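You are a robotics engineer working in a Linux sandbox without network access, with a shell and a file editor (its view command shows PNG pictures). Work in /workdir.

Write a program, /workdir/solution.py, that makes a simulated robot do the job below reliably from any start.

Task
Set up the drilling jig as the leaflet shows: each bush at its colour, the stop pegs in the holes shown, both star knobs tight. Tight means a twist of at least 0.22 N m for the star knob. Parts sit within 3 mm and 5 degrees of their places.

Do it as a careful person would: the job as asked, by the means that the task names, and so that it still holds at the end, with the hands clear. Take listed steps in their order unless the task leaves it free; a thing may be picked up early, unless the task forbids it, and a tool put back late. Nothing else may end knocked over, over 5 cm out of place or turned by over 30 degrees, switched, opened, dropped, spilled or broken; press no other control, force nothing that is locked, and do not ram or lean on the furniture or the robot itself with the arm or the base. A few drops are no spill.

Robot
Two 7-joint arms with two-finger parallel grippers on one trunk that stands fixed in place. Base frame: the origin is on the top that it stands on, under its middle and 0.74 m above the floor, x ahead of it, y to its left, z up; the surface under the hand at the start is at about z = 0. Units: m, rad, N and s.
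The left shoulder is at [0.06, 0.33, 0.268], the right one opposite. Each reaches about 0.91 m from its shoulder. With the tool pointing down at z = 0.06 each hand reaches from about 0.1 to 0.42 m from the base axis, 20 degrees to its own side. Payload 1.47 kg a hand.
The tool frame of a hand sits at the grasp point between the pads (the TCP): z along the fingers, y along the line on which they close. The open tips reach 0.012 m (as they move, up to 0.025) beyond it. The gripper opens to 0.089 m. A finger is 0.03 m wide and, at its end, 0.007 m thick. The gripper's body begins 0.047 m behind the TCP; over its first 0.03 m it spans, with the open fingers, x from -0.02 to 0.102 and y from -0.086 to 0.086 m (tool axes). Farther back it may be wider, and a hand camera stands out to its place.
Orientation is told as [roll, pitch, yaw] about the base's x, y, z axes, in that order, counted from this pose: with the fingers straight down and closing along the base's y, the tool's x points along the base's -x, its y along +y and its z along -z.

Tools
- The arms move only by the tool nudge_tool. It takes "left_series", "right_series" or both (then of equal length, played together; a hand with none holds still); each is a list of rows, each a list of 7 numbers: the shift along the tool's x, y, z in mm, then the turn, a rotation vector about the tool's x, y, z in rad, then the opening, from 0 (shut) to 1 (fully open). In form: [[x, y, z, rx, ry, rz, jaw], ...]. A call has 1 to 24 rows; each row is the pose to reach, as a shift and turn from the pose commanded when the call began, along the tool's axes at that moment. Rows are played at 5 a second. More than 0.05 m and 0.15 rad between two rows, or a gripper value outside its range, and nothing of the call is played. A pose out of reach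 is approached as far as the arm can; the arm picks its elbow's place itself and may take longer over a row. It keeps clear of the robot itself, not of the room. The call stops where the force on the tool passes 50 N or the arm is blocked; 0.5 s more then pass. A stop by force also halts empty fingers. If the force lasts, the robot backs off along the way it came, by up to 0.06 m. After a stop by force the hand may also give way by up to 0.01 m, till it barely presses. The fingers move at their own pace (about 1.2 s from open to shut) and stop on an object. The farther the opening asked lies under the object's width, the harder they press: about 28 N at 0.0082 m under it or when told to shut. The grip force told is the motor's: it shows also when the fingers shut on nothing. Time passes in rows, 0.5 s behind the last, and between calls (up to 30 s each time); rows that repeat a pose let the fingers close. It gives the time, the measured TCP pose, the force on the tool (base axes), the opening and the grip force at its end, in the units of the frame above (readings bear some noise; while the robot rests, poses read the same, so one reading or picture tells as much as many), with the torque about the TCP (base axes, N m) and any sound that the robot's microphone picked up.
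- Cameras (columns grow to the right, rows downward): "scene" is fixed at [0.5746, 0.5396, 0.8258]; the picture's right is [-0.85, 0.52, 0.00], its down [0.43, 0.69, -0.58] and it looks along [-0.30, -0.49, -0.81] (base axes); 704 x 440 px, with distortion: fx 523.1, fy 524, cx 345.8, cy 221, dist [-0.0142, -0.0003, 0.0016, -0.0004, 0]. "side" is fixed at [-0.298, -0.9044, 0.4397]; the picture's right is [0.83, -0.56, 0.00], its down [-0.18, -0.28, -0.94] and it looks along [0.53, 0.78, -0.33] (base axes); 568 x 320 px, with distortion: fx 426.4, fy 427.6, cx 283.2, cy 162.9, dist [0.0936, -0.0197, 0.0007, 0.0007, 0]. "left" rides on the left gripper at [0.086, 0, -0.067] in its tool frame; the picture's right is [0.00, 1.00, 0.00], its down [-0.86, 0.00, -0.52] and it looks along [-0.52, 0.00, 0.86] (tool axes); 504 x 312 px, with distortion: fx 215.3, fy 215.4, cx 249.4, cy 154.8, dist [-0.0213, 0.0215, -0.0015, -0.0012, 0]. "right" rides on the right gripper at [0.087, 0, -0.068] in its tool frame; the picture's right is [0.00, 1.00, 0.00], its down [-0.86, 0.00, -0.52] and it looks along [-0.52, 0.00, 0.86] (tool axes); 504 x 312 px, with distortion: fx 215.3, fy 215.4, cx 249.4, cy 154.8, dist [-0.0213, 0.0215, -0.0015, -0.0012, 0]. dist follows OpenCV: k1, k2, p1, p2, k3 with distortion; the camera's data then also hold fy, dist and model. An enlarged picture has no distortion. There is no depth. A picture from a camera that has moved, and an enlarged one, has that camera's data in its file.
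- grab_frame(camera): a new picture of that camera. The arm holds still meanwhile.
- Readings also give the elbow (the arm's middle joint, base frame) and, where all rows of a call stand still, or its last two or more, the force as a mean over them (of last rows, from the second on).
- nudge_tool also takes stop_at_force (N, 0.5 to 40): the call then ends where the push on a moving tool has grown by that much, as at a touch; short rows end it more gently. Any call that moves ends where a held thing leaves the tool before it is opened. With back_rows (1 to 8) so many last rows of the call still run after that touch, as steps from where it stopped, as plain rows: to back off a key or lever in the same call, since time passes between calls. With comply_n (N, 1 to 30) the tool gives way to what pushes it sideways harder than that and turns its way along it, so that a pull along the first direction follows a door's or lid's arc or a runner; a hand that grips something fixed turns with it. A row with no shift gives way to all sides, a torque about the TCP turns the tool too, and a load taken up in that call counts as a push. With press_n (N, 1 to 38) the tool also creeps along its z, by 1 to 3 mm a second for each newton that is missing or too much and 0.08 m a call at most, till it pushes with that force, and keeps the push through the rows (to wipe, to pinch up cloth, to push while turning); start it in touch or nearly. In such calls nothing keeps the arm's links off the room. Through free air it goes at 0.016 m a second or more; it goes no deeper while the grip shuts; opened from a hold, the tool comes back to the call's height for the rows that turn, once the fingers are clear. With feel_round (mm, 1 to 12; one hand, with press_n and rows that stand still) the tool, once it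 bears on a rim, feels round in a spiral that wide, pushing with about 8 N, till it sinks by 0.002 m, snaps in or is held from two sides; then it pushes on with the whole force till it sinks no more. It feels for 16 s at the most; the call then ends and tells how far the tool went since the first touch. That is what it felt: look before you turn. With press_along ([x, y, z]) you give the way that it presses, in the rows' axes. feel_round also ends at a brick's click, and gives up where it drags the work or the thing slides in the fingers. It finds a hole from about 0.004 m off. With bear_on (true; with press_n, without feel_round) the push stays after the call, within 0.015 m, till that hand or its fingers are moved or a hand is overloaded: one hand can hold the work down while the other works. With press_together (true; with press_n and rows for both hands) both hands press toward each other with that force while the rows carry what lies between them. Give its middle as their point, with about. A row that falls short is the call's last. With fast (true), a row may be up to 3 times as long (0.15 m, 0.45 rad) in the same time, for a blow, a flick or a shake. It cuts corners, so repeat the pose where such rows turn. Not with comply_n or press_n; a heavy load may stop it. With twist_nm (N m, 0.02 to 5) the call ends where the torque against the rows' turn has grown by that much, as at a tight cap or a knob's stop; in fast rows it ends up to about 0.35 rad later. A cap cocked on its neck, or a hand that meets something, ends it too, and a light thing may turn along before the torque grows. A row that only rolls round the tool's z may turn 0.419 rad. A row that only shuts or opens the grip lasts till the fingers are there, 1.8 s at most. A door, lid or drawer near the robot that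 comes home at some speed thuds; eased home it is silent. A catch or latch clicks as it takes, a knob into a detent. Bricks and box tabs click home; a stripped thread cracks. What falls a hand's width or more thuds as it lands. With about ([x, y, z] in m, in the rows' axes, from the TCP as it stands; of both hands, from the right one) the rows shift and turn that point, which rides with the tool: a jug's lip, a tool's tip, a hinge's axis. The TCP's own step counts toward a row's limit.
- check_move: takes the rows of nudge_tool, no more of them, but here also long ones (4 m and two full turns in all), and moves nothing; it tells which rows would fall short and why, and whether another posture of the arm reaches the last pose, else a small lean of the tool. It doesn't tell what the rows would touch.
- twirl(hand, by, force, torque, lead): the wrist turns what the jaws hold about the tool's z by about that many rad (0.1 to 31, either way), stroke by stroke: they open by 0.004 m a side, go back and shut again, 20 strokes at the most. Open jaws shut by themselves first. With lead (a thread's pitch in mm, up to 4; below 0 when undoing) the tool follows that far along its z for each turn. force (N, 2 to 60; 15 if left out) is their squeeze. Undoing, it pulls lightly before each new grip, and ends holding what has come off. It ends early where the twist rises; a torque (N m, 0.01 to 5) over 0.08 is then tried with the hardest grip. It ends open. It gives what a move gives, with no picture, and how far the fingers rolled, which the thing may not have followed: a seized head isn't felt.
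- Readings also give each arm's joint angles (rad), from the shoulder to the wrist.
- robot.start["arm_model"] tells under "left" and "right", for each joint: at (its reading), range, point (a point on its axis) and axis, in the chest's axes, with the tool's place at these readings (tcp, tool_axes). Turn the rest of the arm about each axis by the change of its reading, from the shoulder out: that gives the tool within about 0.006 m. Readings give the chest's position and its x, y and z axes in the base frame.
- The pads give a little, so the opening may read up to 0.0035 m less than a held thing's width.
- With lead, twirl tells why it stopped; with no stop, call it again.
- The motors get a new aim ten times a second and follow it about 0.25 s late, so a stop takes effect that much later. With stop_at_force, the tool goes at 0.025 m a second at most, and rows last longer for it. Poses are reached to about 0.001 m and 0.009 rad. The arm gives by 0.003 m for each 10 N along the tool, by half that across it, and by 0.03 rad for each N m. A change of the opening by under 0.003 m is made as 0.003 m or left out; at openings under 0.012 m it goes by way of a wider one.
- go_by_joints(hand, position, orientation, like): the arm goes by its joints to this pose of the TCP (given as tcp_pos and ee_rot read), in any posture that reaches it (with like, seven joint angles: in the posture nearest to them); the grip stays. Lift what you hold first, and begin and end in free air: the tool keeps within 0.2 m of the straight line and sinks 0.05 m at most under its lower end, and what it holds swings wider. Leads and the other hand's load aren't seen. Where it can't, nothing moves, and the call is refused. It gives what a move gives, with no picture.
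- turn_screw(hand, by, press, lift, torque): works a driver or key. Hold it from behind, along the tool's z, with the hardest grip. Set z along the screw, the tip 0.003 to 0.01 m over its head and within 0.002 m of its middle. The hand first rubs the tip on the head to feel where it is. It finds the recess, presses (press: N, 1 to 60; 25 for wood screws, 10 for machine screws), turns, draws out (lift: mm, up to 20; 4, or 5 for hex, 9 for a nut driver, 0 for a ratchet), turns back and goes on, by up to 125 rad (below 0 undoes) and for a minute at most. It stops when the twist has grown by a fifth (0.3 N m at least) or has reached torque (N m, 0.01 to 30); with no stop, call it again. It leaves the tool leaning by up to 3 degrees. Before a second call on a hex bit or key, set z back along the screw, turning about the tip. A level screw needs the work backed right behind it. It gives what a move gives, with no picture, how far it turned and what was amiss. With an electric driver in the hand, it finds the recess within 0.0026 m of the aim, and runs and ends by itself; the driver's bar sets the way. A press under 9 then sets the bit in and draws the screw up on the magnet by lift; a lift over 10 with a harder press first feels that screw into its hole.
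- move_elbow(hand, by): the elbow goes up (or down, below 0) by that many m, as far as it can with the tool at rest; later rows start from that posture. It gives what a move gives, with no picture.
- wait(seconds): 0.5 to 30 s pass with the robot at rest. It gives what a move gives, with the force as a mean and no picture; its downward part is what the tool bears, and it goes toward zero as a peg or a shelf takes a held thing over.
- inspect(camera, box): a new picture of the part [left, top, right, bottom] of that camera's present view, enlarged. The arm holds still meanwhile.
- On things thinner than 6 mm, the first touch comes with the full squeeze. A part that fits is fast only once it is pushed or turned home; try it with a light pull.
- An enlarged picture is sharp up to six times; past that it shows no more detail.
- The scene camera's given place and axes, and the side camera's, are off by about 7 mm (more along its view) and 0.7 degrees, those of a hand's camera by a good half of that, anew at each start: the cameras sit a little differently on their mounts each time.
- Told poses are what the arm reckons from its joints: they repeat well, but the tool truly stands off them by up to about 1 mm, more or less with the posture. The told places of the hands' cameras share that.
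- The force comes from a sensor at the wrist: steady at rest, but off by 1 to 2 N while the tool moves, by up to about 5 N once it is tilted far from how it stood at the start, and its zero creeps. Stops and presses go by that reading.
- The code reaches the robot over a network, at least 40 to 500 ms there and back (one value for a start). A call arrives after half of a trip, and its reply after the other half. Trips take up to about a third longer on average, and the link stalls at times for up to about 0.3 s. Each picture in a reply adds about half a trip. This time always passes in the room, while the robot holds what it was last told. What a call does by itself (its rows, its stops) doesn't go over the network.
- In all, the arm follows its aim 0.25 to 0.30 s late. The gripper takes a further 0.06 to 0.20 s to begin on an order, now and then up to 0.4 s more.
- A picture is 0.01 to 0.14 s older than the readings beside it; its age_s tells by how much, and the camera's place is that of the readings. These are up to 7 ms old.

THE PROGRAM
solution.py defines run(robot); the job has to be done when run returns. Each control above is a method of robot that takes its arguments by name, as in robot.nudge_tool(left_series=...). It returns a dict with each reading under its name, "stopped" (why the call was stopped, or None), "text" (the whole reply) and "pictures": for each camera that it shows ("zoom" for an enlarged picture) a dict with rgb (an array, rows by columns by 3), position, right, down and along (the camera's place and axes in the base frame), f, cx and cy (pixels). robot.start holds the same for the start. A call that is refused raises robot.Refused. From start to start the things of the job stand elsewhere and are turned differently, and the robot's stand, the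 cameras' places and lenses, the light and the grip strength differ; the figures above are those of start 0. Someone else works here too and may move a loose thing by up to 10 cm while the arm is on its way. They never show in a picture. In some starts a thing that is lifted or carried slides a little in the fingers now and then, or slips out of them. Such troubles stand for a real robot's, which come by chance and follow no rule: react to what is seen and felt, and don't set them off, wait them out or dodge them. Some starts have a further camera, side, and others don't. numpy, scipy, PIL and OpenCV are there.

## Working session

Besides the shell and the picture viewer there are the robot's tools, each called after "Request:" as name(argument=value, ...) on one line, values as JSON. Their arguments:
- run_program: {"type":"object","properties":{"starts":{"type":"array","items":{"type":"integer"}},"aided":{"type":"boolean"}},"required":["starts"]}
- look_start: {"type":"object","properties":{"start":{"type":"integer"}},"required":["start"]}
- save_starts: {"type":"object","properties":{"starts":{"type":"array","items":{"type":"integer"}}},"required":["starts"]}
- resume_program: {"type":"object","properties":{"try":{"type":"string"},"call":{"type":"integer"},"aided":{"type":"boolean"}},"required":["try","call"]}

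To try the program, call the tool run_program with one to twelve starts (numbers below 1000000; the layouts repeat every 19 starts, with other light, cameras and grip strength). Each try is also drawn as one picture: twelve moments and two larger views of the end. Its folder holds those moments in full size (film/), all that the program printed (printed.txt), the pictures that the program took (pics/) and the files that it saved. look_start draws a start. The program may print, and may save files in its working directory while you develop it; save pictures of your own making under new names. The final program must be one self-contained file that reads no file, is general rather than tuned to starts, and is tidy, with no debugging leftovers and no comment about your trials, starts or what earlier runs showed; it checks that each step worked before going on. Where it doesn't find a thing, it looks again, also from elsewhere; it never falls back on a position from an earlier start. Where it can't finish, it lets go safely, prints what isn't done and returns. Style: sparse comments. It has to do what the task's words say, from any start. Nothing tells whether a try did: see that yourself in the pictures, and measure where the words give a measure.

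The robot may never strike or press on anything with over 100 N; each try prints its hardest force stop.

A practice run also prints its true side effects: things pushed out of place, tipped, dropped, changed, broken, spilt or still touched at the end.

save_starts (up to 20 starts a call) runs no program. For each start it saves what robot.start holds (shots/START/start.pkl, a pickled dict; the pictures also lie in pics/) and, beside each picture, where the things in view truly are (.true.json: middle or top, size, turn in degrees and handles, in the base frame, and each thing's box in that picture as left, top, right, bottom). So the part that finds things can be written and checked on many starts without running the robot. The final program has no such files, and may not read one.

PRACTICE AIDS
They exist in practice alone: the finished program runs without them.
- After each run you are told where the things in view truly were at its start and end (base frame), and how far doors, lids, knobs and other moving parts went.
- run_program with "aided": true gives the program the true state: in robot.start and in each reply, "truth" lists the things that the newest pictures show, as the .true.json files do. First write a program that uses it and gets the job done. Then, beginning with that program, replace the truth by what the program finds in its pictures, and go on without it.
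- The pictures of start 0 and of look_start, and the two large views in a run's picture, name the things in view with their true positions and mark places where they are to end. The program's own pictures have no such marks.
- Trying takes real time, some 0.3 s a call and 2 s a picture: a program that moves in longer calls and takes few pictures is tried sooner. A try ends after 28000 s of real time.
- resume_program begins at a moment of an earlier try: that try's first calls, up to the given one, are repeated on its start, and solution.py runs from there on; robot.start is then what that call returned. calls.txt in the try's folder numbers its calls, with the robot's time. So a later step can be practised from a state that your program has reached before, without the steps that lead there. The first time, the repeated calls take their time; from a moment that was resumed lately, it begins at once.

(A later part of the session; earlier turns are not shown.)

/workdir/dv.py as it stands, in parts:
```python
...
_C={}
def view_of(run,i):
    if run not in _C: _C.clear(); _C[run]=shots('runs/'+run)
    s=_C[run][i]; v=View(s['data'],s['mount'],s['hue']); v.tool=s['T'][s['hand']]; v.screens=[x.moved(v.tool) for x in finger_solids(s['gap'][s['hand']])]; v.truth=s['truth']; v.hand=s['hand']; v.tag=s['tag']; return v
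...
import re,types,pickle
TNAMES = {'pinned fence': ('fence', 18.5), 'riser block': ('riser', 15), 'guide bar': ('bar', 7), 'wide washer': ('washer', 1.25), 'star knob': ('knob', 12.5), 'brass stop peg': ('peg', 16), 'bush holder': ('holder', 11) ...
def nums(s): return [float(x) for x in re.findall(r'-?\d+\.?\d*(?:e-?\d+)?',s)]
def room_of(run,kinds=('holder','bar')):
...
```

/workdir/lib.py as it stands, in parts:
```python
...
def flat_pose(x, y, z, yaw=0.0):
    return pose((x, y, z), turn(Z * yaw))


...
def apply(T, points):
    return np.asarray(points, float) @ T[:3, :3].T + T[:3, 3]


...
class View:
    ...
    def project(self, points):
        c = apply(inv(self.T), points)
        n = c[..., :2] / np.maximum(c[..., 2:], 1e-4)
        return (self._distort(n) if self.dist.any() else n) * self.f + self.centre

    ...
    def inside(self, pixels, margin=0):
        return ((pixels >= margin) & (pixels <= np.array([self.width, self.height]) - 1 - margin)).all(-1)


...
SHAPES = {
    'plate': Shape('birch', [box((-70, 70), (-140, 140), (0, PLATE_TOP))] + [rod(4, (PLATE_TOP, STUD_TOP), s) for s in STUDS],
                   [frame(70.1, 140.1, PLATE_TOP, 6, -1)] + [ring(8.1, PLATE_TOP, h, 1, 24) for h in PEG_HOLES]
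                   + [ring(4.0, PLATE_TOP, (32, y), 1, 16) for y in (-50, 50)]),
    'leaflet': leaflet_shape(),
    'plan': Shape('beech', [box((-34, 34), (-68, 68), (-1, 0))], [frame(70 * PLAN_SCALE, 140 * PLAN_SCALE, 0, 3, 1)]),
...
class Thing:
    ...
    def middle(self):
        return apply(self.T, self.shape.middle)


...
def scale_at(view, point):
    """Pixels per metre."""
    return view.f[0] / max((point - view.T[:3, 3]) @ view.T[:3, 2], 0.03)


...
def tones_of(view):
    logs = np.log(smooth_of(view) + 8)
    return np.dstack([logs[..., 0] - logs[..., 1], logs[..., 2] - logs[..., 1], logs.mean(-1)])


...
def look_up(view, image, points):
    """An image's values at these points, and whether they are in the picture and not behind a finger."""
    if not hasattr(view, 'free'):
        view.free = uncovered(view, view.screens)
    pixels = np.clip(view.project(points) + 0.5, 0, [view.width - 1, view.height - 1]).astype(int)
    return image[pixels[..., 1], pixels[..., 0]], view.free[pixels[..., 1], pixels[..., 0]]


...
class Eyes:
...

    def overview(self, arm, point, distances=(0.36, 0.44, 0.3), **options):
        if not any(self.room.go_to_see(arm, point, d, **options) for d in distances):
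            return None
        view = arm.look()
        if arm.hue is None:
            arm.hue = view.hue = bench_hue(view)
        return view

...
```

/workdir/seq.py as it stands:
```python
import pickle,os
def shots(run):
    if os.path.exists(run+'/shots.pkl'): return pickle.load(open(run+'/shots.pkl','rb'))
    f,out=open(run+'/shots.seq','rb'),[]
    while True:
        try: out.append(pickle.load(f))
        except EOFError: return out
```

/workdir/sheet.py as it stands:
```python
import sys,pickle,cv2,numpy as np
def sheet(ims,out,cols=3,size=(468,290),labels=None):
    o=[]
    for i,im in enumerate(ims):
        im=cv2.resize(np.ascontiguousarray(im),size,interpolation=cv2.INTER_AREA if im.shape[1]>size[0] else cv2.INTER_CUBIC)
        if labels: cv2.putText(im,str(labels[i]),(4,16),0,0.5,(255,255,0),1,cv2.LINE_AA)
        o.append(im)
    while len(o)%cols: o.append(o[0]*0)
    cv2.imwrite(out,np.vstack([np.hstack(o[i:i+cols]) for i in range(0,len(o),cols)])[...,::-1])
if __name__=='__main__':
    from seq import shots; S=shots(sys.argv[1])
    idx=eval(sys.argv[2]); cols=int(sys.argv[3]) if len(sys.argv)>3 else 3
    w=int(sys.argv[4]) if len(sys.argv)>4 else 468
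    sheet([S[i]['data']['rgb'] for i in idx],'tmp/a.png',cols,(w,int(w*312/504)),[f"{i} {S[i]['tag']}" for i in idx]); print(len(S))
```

```bash
cd /workdir && for s in 228 234 243 240; do echo "=== $s"; awk '/TURNED/{on=1} on' runs/027_start$s/log.txt | grep -v "go_by\|nudge_tool\| wait \|glance\|^base" | cut -c1-170 | awk -v s=$s 's!=228 || NR>56' | head -$([ $s = 243 ] && echo 60 || echo 42); done
```

```text
=== 228
TROUBLE the riser block is no longer where it was
STEP riser (10, 100, 18.0) 1
   #329 l picture 87 settle.find_in_seat zoom 1.6
>> seen riser 0.3 0.24 [-0.011  0.052 -0.797] 0.2 -12.1
   #331 l picture 88 settle.find_in_seat zoom 1.5
>> seen riser 0.21 0.31 [-0.222  0.071 -0.876] 1.0 -17.0
candidates riser [(0.34, [348.0, -190.0, 33.0]), (0.33, [348.0, -211.0, 33.0]), (0.22, [345.0, -169.0, 33.0])]
   #336 r picture 90 pursue.examine zoom 2.3
      tried riser 0.33 0.26 [ 367.579 -181.478   40.   ] 90
      tried riser 0.25 0.25 [ 364.976 -183.593   37.   ] 0
      tried riser 0.31 0.32 [ 362.245 -184.735   38.717] 21
      tried riser 0.24 0.2 [ 354.944 -185.07    38.603] 42
   #339 r picture 91 pursue.examine zoom 2.3
      tried riser 0.21 0.17 [ 367.213 -189.868   37.   ] 0
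      tried riser 0.19 0.08 [ 367.061 -189.387   40.   ] 90
      tried riser 0.19 0.18 [ 367.227 -189.843   37.   ] 0
      tried riser 0.16 0.06 [ 366.352 -195.943   40.   ] 90
      tried riser 0.23 0.17 [ 364.852 -194.621   36.398] 73
      tried riser 0.2 0.19 [ 366.187 -193.377   37.199] 44
      tried riser 0.19 0.17 [ 364.907 -189.657   37.213] 17
      tried riser 0.19 0.26 [ 361.549 -188.366   36.153] 17
      tried riser 0.18 0.21 [ 365.226 -189.354   39.341] 46
      tried riser 0.18 0.11 [ 355.46  -198.315   35.855] 72
   #342 r picture 92 pursue.examine zoom 2.3
      tried riser 0.23 0.16 [ 366.346 -178.491   40.   ] 90
      tried riser 0.22 0.21 [ 364.046 -180.123   37.   ] 0
      tried riser 0.19 0.12 [ 361.327 -179.166   37.   ] 0
      tried riser 0.18 0.11 [ 370.678 -177.357   40.   ] 90
      tried riser 0.24 0.21 [ 360.438 -179.978   36.214] 17
      tried riser 0.21 0.16 [ 363.562 -178.62    38.801] 44
      tried riser 0.2 0.16 [ 362.598 -184.448   34.558] 16
      tried riser 0.19 0.16 [ 355.558 -181.054   38.524] 42
      tried riser 0.18 0.19 [ 350.89  -189.375   36.315] 70
candidates riser [(0.26, [405.0, -307.0, 30.0]), (0.25, [405.0, -337.0, 33.0]), (0.2, [408.0, -187.0, 33.0]), (0.2, [402.0, -214.0, 30.0])]
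   #348 r picture 94 pursue.examine zoom 2.7
      tried riser 0.26 0.21 [ 408.783 -311.854   28.885] 90
      tried riser 0.27 0.48 [ 410.058 -317.307   37.654] 83
   #351 r picture 95 pursue.examine zoom 2.8
      tried riser 0.32 0.27 [ 411.779 -348.073   40.   ] 90
      tried riser 0.22 0.16 [ 408.699 -345.948   40.   ] 90
      tried riser 0.21 0.17 [ 403.968 -344.587   35.563] 75
      tried riser 0.21 0.25 [ 412.732 -342.342   36.159] 81
=== 234
TURNED riser [0.366 0.251 0.033]
STEP bar (10, 0, 48) 0
plans bar 8 0.11 l g0.00 lean0.00 gap52 r0.371 tw-2.0 | 0.14 l g0.00 lean0.00 gap52 r0.371 tw1.1 | 0.51 l g0.40 lean0.00 gap52 r0.371 tw-2.0
   #195 l picture 55 pick.look_again zoom 1.0
again bar 0.91 [-0.226 -1.058  0.   ] 0.0
marks ('red', 'yellow', 'green', 'blue') 0.96 0.48
   #198 l picture 56 pick.note_hold zoom 1.0
hold bar 0.86 0.88 [ 0.047 -0.113 -0.014] [-0.221  0.522  0.317]
   #204 l picture 57 bring.has_slid zoom 1.0
held bar 0.79 [ 0.396  0.086 -0.216] [-0.064 -0.159 -0.064] across 0.15 along -0.43
   #205 l picture 58 bring.bring zoom 2.1
DROPPED bar
TROUBLE dropped for practice
STEP bar (10, 0, 48) 1
candidates bar [(0.48, [360.0, 157.0, 38.0])]
   #219 l picture 60 pursue.examine zoom 1.1
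      tried bar 0.63 0.87 [362.564 160.248  25.   ] 0
      tried bar 0.55 0.87 [362.562 160.249  25.   ] 0
marks ('red', 'yellow', 'green', 'blue') 0.96 0.48
FOUND bar 0.87 [362.562 160.249  25.   ] tilt 0 yaw 39
   #222 l picture 61 settle.find_in_seat zoom 1.0
>> seen bar 0.31 0.18 [ 0.017 -0.073 -1.31 ] 0.3 0.4
marks ('yellow', 'blue', 'red', 'green') 0.06 0.0
   #224 l picture 62 settle.find_in_seat zoom 1.0
>> seen bar 0.32 0.18 [ 0.117 -0.136 -0.016] 0.9 -0.2
marks ('yellow', 'blue', 'green', 'red') 0.07 0.0
plans bar 18 0.31 l g0.00 lean0.00 gap52 r0.347 tw-0.4 | 0.52 l g0.40 lean0.00 gap52 r0.347 tw-0.4 | 0.81 r g0.00 lean0.00 gap52 r0.576 tw1.2
   #228 l picture 63 pick.look_again zoom 1.0
again bar 0.88 [0.048 0.26  0.   ] 0.0
marks ('red', 'yellow', 'green', 'blue') 0.96 0.48
   #231 l picture 64 pick.note_hold zoom 1.0
hold bar 0.79 0.82 [-0.492 -0.189 -0.02 ] [-0.063  0.453  0.204]
   #240 l picture 65 set_down.has_slid zoom 1.0
held bar 0.9 [-0.345  0.036  0.203] [ 0.143 -0.023 -0.048] across 0.11 along 0.39
>> set down [-0.334  0.246 -0.244]
STEP bar (10, 0, 48) 2
   #248 l picture 66 settle.find_in_seat zoom 1.8
>> seen riser 0.38 0.29 [-0.019 -0.184  0.259] 0.8 21.0
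   #250 l picture 67 settle.find_in_seat zoom 1.7
>> seen riser 0.36 0.3 [ 0.187 -0.158 -0.337] 1.0 -16.2
STEP riser (10, 100, 18.0) 0
   #252 l picture 68 settle.find_in_seat zoom 1.8
=== 243
TURNED riser [0.365 0.05  0.033]
STEP bar (10, 0, 48) 0
plans bar 16 0.09 l g0.00 lean0.00 gap52 r0.341 tw-1.0 | 0.34 r g0.00 lean0.00 gap52 r0.615 tw0.7 | 0.43 l g0.00 lean0.00 gap52 r0.341 tw2.1
   #246 l picture 64 pick.look_again zoom 1.0
again bar 0.92 [-0.399 -0.358  0.   ] 0.0
marks ('red', 'yellow', 'green', 'blue') 0.96 0.48
   #249 l picture 65 pick.note_hold zoom 1.0
hold bar 0.88 0.88 [-0.285  0.095 -0.012] [0.222 0.444 0.134]
   #258 l picture 66 set_down.has_slid zoom 1.0
held bar 0.93 [-0.046  0.051  0.061] [-0.039 -0.052 -0.06 ] across 0.05 along 0.08
>> set down [-0.119  0.055 -0.013]
STEP bar (10, 0, 48) 1
   #266 l picture 67 settle.find_in_seat zoom 1.6
>> seen riser 0.84 0.37 [-0.041 -0.025  0.809] 0.1 9.2
STEP riser (10, 100, 18.0) 0
   #269 l picture 68 settle.find_in_seat zoom 1.6
>> seen riser 0.82 0.34 [-0.008 -0.012  0.802] 0.2 9.0
plans riser 8 0.01 l g0.00 lean0.00 gap50 r0.414 tw-0.7 | 0.02 l g0.00 lean0.00 gap50 r0.414 tw0.9 | 0.16 r g0.00 lean0.00 gap50 r0.487 tw-0.7
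   #274 l picture 69 pick.look_again zoom 2.3
again riser 0.73 [-0.494  0.715 -0.802] 0.4
   #277 l picture 70 pick.note_hold zoom 2.7
hold riser 0.54 0.58 [-0.738  0.396 -0.013] [-0.226  0.307 -0.263]
   #283 l picture 71 bring.has_slid zoom 2.2
held riser 0.64 [-0.161 -0.011  0.147] [-0.038 -0.414  0.137] across 0.02 along 0.22
   #284 l picture 72 bring.bring zoom 2.5
>> probe riser [-0.45  -0.207 -0.143] depth 55.1 tool x [ 1.    -0.004]
>> in riser [-0.45  -0.207 -0.043] -0.1 x err -0.45 y err 0.21
   #302 l picture 73 settle.find_in_seat zoom 1.5
>> seen riser 0.79 0.42 [0.069 0.248 0.06 ] 1.2 -1.5
   #305 r picture 74 settle.find_in_seat zoom 1.6
>> seen riser 0.68 0.36 [ 0.128  0.039 -0.209] 0.6 0.1
plans bar 6 0.08 l g0.00 lean0.00 gap52 r0.233 tw-0.8 | 0.14 r g0.00 lean0.00 gap52 r0.515 tw0.3 | 0.48 l g0.40 lean0.00 gap52 r0.233 tw-0.8
   #310 l picture 75 pick.look_again zoom 1.0
again bar 0.95 [-0.084 -0.162  0.   ] 0.2
marks ('red', 'yellow', 'green', 'blue') 0.96 0.48
   #313 l picture 76 pick.note_hold zoom 1.0
hold bar 0.92 0.92 [-0.292  0.428 -0.008] [0.292 0.485 0.259]
   #322 l picture 77 bring.has_slid zoom 1.0
held bar 0.82 [ 0.594  0.026 -0.477] [ 0.005 -0.16  -0.001] across 0.08 along -0.76
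   #323 l picture 78 bring.bring zoom 2.1
DROPPED bar
TROUBLE dropped for practice
STEP bar (10, 0, 48) 2
candidates bar []
candidates bar []
candidates bar [(0.28, [-25.0, 309.0, 7.0]), (0.23, [366.0, 541.0, 27.0]), (0.21, [-24.0, -299.0, 7.0]), (0.2, [319.0, 13.0, 38.0])]
   #359 l picture 89 pursue.examine zoom 1.2
      tried bar 0.2 0.19 [ -2.041 310.891  11.172] 0
      tried bar 0.2 0.22 [-50.976 329.925  21.039] 0
      tried bar 0.19 0.19 [ -2.837 328.504  26.337] 0
      tried bar 0.19 0.17 [  1.508 333.621   7.   ] 0
      tried bar 0.22 0.31 [  2.179 314.486  36.551] 6
      tried bar 0.21 0.26 [-59.14  318.803  33.968] 6
      tried bar 0.19 0.24 [-45.163 333.37   12.649] 1
      tried bar 0.19 0.29 [  1.305 318.015  15.677] 5
   #365 r picture 90 pursue.examine zoom 1.2
      tried bar 0.19 0.25 [ -36.371 -327.977    7.   ] 0
      tried bar 0.18 0.19 [   2.291 -303.734   28.093] 0
      tried bar 0.18 0.18 [ -26.881 -289.36     7.   ] 0
      tried bar 0.18 0.15 [ -38.889 -282.913   27.334] 0
=== 240
TURNED riser [0.314 0.2   0.033]
STEP bar (10, 0, 48) 0
plans bar 10 0.05 l g0.00 lean0.00 gap52 r0.298 tw-1.6 | 0.22 l g0.00 lean0.00 gap52 r0.298 tw1.5 | 0.45 l g0.40 lean0.00 gap52 r0.298 tw-1.6
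   #232 l picture 69 pick.look_again zoom 1.0
again bar 0.91 [ 0.172 -0.422  0.   ] 0.1
marks ('red', 'yellow', 'green', 'blue') 0.96 0.48
   #235 l picture 70 pick.note_hold zoom 1.0
hold bar 0.84 0.84 [ 0.186  0.307 -0.005] [0.369 0.378 0.214]
   #241 l picture 71 bring.has_slid zoom 1.0
held bar 0.73 [-0.417 -0.087  0.364] [0.151 0.175 0.048] across 0.09 along 0.55
   #242 l picture 72 bring.bring zoom 2.1
DROPPED bar
TROUBLE dropped for practice
STEP bar (10, 0, 48) 1
   #254 l picture 73 settle.find_in_seat zoom 1.0
>> seen bar 0.17 0.01 [ 0.068 -0.03  -0.879] 0.3 -0.1
marks ('green', 'blue', 'yellow', 'red') 0.01 0.0
   #256 l picture 74 settle.find_in_seat zoom 1.0
>> seen bar 0.15 0.02 [ 0.022  0.165 -0.96 ] 0.9 0.4
marks ('red', 'blue', 'yellow', 'green') 0.01 0.0
candidates bar [(0.73, [213.0, 108.0, 27.0]), (0.58, [213.0, 180.0, 7.0])]
   #261 l picture 76 pursue.examine zoom 1.1
      tried bar 0.84 0.86 [208.157 105.464   7.   ] 0
      tried bar 0.78 0.86 [208.156 105.462   7.   ] 0
      tried bar 0.68 0.87 [208.175 105.558   7.   ] 0
      tried bar 0.66 0.87 [208.174 105.563   7.   ] 0
marks ('red', 'yellow', 'blue', 'green') 0.0 0.0
FOUND bar 0.87 [208.174 105.563   7.   ] tilt 180 yaw -1
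   #263 l picture 77 settle.find_in_seat zoom 1.6
>> seen riser 0.77 0.58 [-0.012  0.091 -0.519] 0.6 24.4
STEP riser (10, 100, 18.0) 0
   #266 l picture 78 settle.find_in_seat zoom 1.6
>> seen riser 0.78 0.57 [ 0.01   0.095 -0.522] 0.6 24.4
plans riser 12 0.01 l g0.00 lean0.00 gap50 r0.286 tw-0.7 | 0.02 l g0.00 lean0.00 gap50 r0.286 tw0.9 | 0.24 l g0.23 lean0.00 gap50 r0.292 tw-0.7
   #270 l picture 79 pick.look_again zoom 2.1
again riser 0.7 [-0.113 -0.396  0.   ] 0.5
   #273 l picture 80 pick.note_hold zoom 2.8
hold riser 0.47 0.48 [-0.245  0.341 -0.005] [-0.156  0.436  0.062]
   #279 l picture 81 bring.has_slid zoom 2.2
held riser 0.62 [-0.498 -0.083  0.659] [-0.043 -0.151 -0.158] across 0.14 along 0.82
   #280 l picture 82 bring.bring zoom 2.6
>> probe riser [-0.053 -0.492 -0.361] depth 55.4 tool x [1.    0.005]
```

```bash
cd /workdir && cat > ms.py <<'E'
import sys
from seq import shots
from sheet import sheet
ims=[];lab=[]
for a in sys.argv[3:]:
    run,idx=a.split(':'); S=shots('runs/'+run)
    for i in map(int,idx.split(',')): ims.append(S[i]['data']['rgb']); lab.append(f"{run[9:]} {i} {S[i]['tag']}")
w=int(sys.argv[2]); sheet(ims,'tmp/a.png',int(sys.argv[1]),(w,int(w*312/504)),lab)
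E
python3 ms.py 3 440 027_start238:60,61,62 027_start228:82,83,86
```

```text
(no output)
```

View /workdir/tmp/a.png

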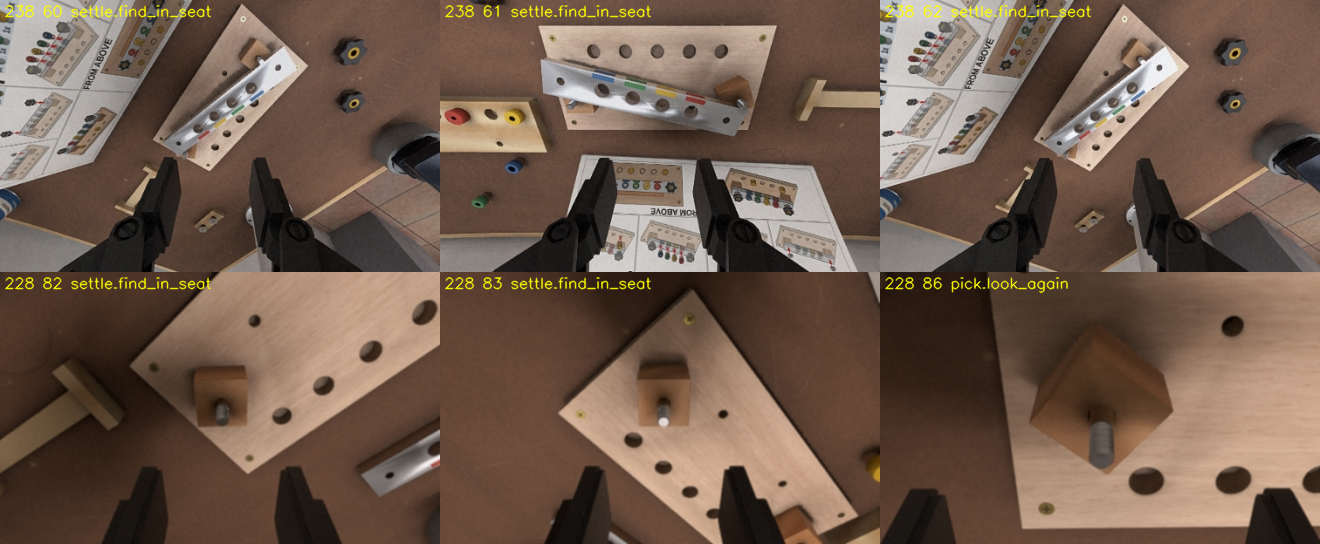

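```bash
cd /workdir && grep -h "^>> seen" runs/02[0-6]_*/log.txt | sed 's/[][]/ /g' | awk '{k=$3; if(k=="red"||k=="green"||k=="blue"||k=="yellow")k="bush"; print k,$4}' | sort -k1,1 -k2,2n | awk '{k=$1; n[k]++; b=int($2*10); h[k,b]++} END{for(k in n){s=""; for(b=0;b<=10;b++) s=s" "(h[k,b]+0); print k,n[k],":",s}}'; echo; grep -H "^>> seen \(bar\|fence\|riser\)" runs/02[0-6]_*/log.txt | awk '$4>0.35 && $4<0.68' | cut -c6-120; python3 ms.py 3 440 027_start243:79,80,81,82,85,86; python3 - <<'E'
from seq import shots
print([t for t in shots('runs/027_start243')[80]['truth'] if 'bar' in t['name']])
E
```

```text
fence 45 :  1 1 0 0 0 0 0 3 22 18 0
washer 81 :  2 4 1 2 4 9 16 11 24 8 0
bush 300 :  0 0 5 5 1 2 21 102 159 5 0
riser 98 :  0 2 4 4 0 0 0 9 64 15 0
knob 43 :  1 2 1 0 0 0 2 13 24 0 0
peg 142 :  0 0 4 0 0 0 1 22 112 3 0
bar 40 :  0 0 0 0 0 0 0 0 32 8 0

022_start158/log.txt:>> seen riser 0.36 0.27 [ 0.366  0.222 42.179] 1.8 0.3
022_start167/log.txt:>> seen riser 0.38 0.02 [-0.136 -0.121 27.588] 0.8 -2.3
022_start167/log.txt:>> seen riser 0.38 0.02 [-0.149 -0.124 27.616] 0.8 14.5
[{'name': 'guide bar', 'centre': [0.313, -0.06, 0.037], 'size': [0.24, 0.038, 0.014], 'yaw': -90.0, 'tilt': 90, 'foot_top_z': [0.018, 0.056]}]
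```

View /workdir/tmp/a.png

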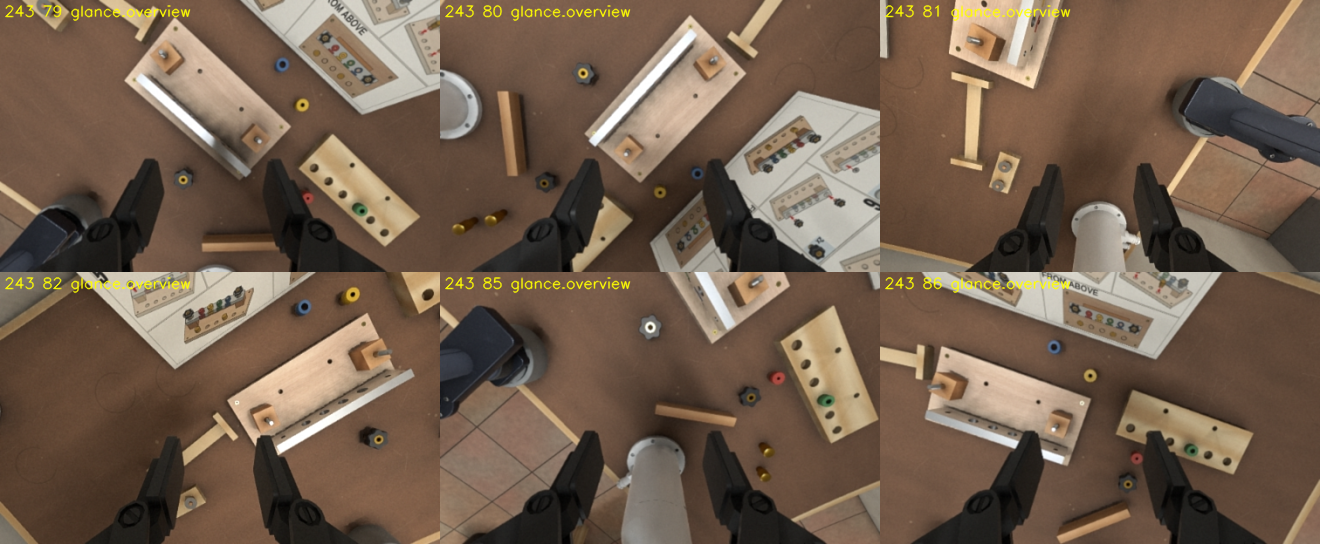

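```bash
cd /workdir && cat > t51.py <<'E'
from dv import *
import dv,glob
rows={'riser':[],'holder':[],'plate':[],'bench':[]}
rng=np.random.default_rng(0)
for run in sorted(glob.glob('runs/02[467]_*')):
    run=run[5:]
    try: room,E=room_of(run,()); view_of(run,0)
    except Exception as e: continue
    S=dv._C[run]
    for i in range(20,min(len(S),110)):
        if not S[i]['tag'].endswith(('examine','again','seat','overview')) or not S[i]['truth']: continue
        v=view_of(run,i)
        t=tones_of(v)-np.r_[v.hue,0]; lv=t[...,2][np.linalg.norm(t[...,:2],axis=-1)<0.035]; t[...,2]-=np.median(lv) if len(lv)>4000 else 4.3
        for x in v.truth:
            k={'riser block':'riser','bush holder':'holder'}.get(x['name'])
            if k and x['tilt']==0:
                T=flat_pose(*x['centre'][:2],x['centre'][2]-SHAPES[k].middle[2],np.radians(x['yaw']+90))
                p=apply(T,[[a,b,.03] for a in (-.011,.011) for b in (-.011,.011)] if k=='riser' else [[a,b,.022] for a in (0,.035) for b in (-.08,0,.08)])
                if scale_at(v,p[0])<900 or not v.inside(v.project(p),3).all(): continue
                val,seen=look_up(v,t,p)
                rows[k]+=list(val[seen])
        p=apply(room.plate.T,np.column_stack([rng.uniform(-.065,-.052,4),rng.uniform(-.12,.12,4),np.full(4,.018)]))
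        if v.inside(v.project(p),3).all():
            val,seen=look_up(v,t,p); rows['plate']+=list(val[seen])
        px=t[::16,::16].reshape(-1,3); px=px[np.linalg.norm(px[:,:2],axis=1)<0.1]; rows['bench']+=list(px[rng.integers(len(px),size=5)]) if len(px) else []
for k,r in rows.items():
    r=np.array(r); print(k,len(r))
    for lo in np.arange(-1,1.2,.2):
        s=r[(r[:,2]>=lo)&(r[:,2]<lo+.2)]
        if len(s)>8: print('  level %.1f n %4d hue'%(lo+.1,len(s)),np.median(s[:,:2],0),'iqr',np.subtract(*np.percentile(s[:,:2],[75,25],axis=0)))
E
python3 t51.py
```

```text
riser 1188
  level -0.9 n   12 hue [-0.18  0.16] iqr [0.15 0.49]
  level -0.5 n   40 hue [-0.2   0.13] iqr [0.03 0.05]
  level -0.3 n   84 hue [ 0.05 -0.19] iqr [0.04 0.05]
  level -0.1 n  244 hue [ 0.05 -0.15] iqr [0.04 0.08]
  level 0.1 n  256 hue [ 0.04 -0.13] iqr [0.03 0.06]
  level 0.3 n  212 hue [ 0.03 -0.13] iqr [0.03 0.05]
  level 0.5 n  200 hue [ 0.01 -0.1 ] iqr [0.05 0.06]
  level 0.7 n  100 hue [-0.02 -0.07] iqr [0.04 0.04]
  level 0.9 n   12 hue [-0.03 -0.07] iqr [0.25 0.3 ]
holder 180
  level 0.1 n   12 hue [-0.04 -0.12] iqr [0.   0.02]
  level 0.3 n   12 hue [-0.06 -0.14] iqr [0.04 0.03]
  level 0.5 n   34 hue [-0.06 -0.13] iqr [0.02 0.01]
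  level 0.7 n  112 hue [-0.07 -0.12] iqr [0.01 0.02]
plate 1272
  level -0.9 n   19 hue [-0.16  0.12] iqr [0.14 0.03]
  level -0.7 n   21 hue [-0.16  0.09] iqr [0.12 0.03]
  level -0.5 n   11 hue [-0.07 -0.02] iqr [0.12 0.17]
  level 0.1 n   16 hue [-0.09  0.05] iqr [0.03 0.06]
  level 0.3 n   51 hue [-0.12  0.05] iqr [0.03 0.02]
  level 0.5 n  119 hue [-0.13  0.05] iqr [0.02 0.01]
  level 0.7 n  276 hue [-0.15  0.08] iqr [0.02 0.02]
  level 0.9 n  616 hue [-0.15  0.08] iqr [0.04 0.02]
  level 1.1 n  125 hue [-0.15  0.08] iqr [0.03 0.01]
bench 6500
  level -0.9 n   84 hue [ 0.02 -0.04] iqr [0.06 0.06]
  level -0.7 n  174 hue [ 0.02 -0.03] iqr [0.04 0.04]
  level -0.5 n  372 hue [ 0.01 -0.02] iqr [0.03 0.03]
  level -0.3 n  781 hue [ 0.   -0.01] iqr [0.03 0.03]
  level -0.1 n 2043 hue [-0. -0.] iqr [0.02 0.02]
  level 0.1 n 2403 hue [-0.    0.01] iqr [0.01 0.02]
  level 0.3 n  515 hue [-0.01  0.01] iqr [0.03 0.02]
  level 0.5 n   69 hue [-0.06  0.  ] iqr [0.06 0.09]
  level 0.7 n   17 hue [-0.04 -0.06] iqr [0.03 0.06]
```

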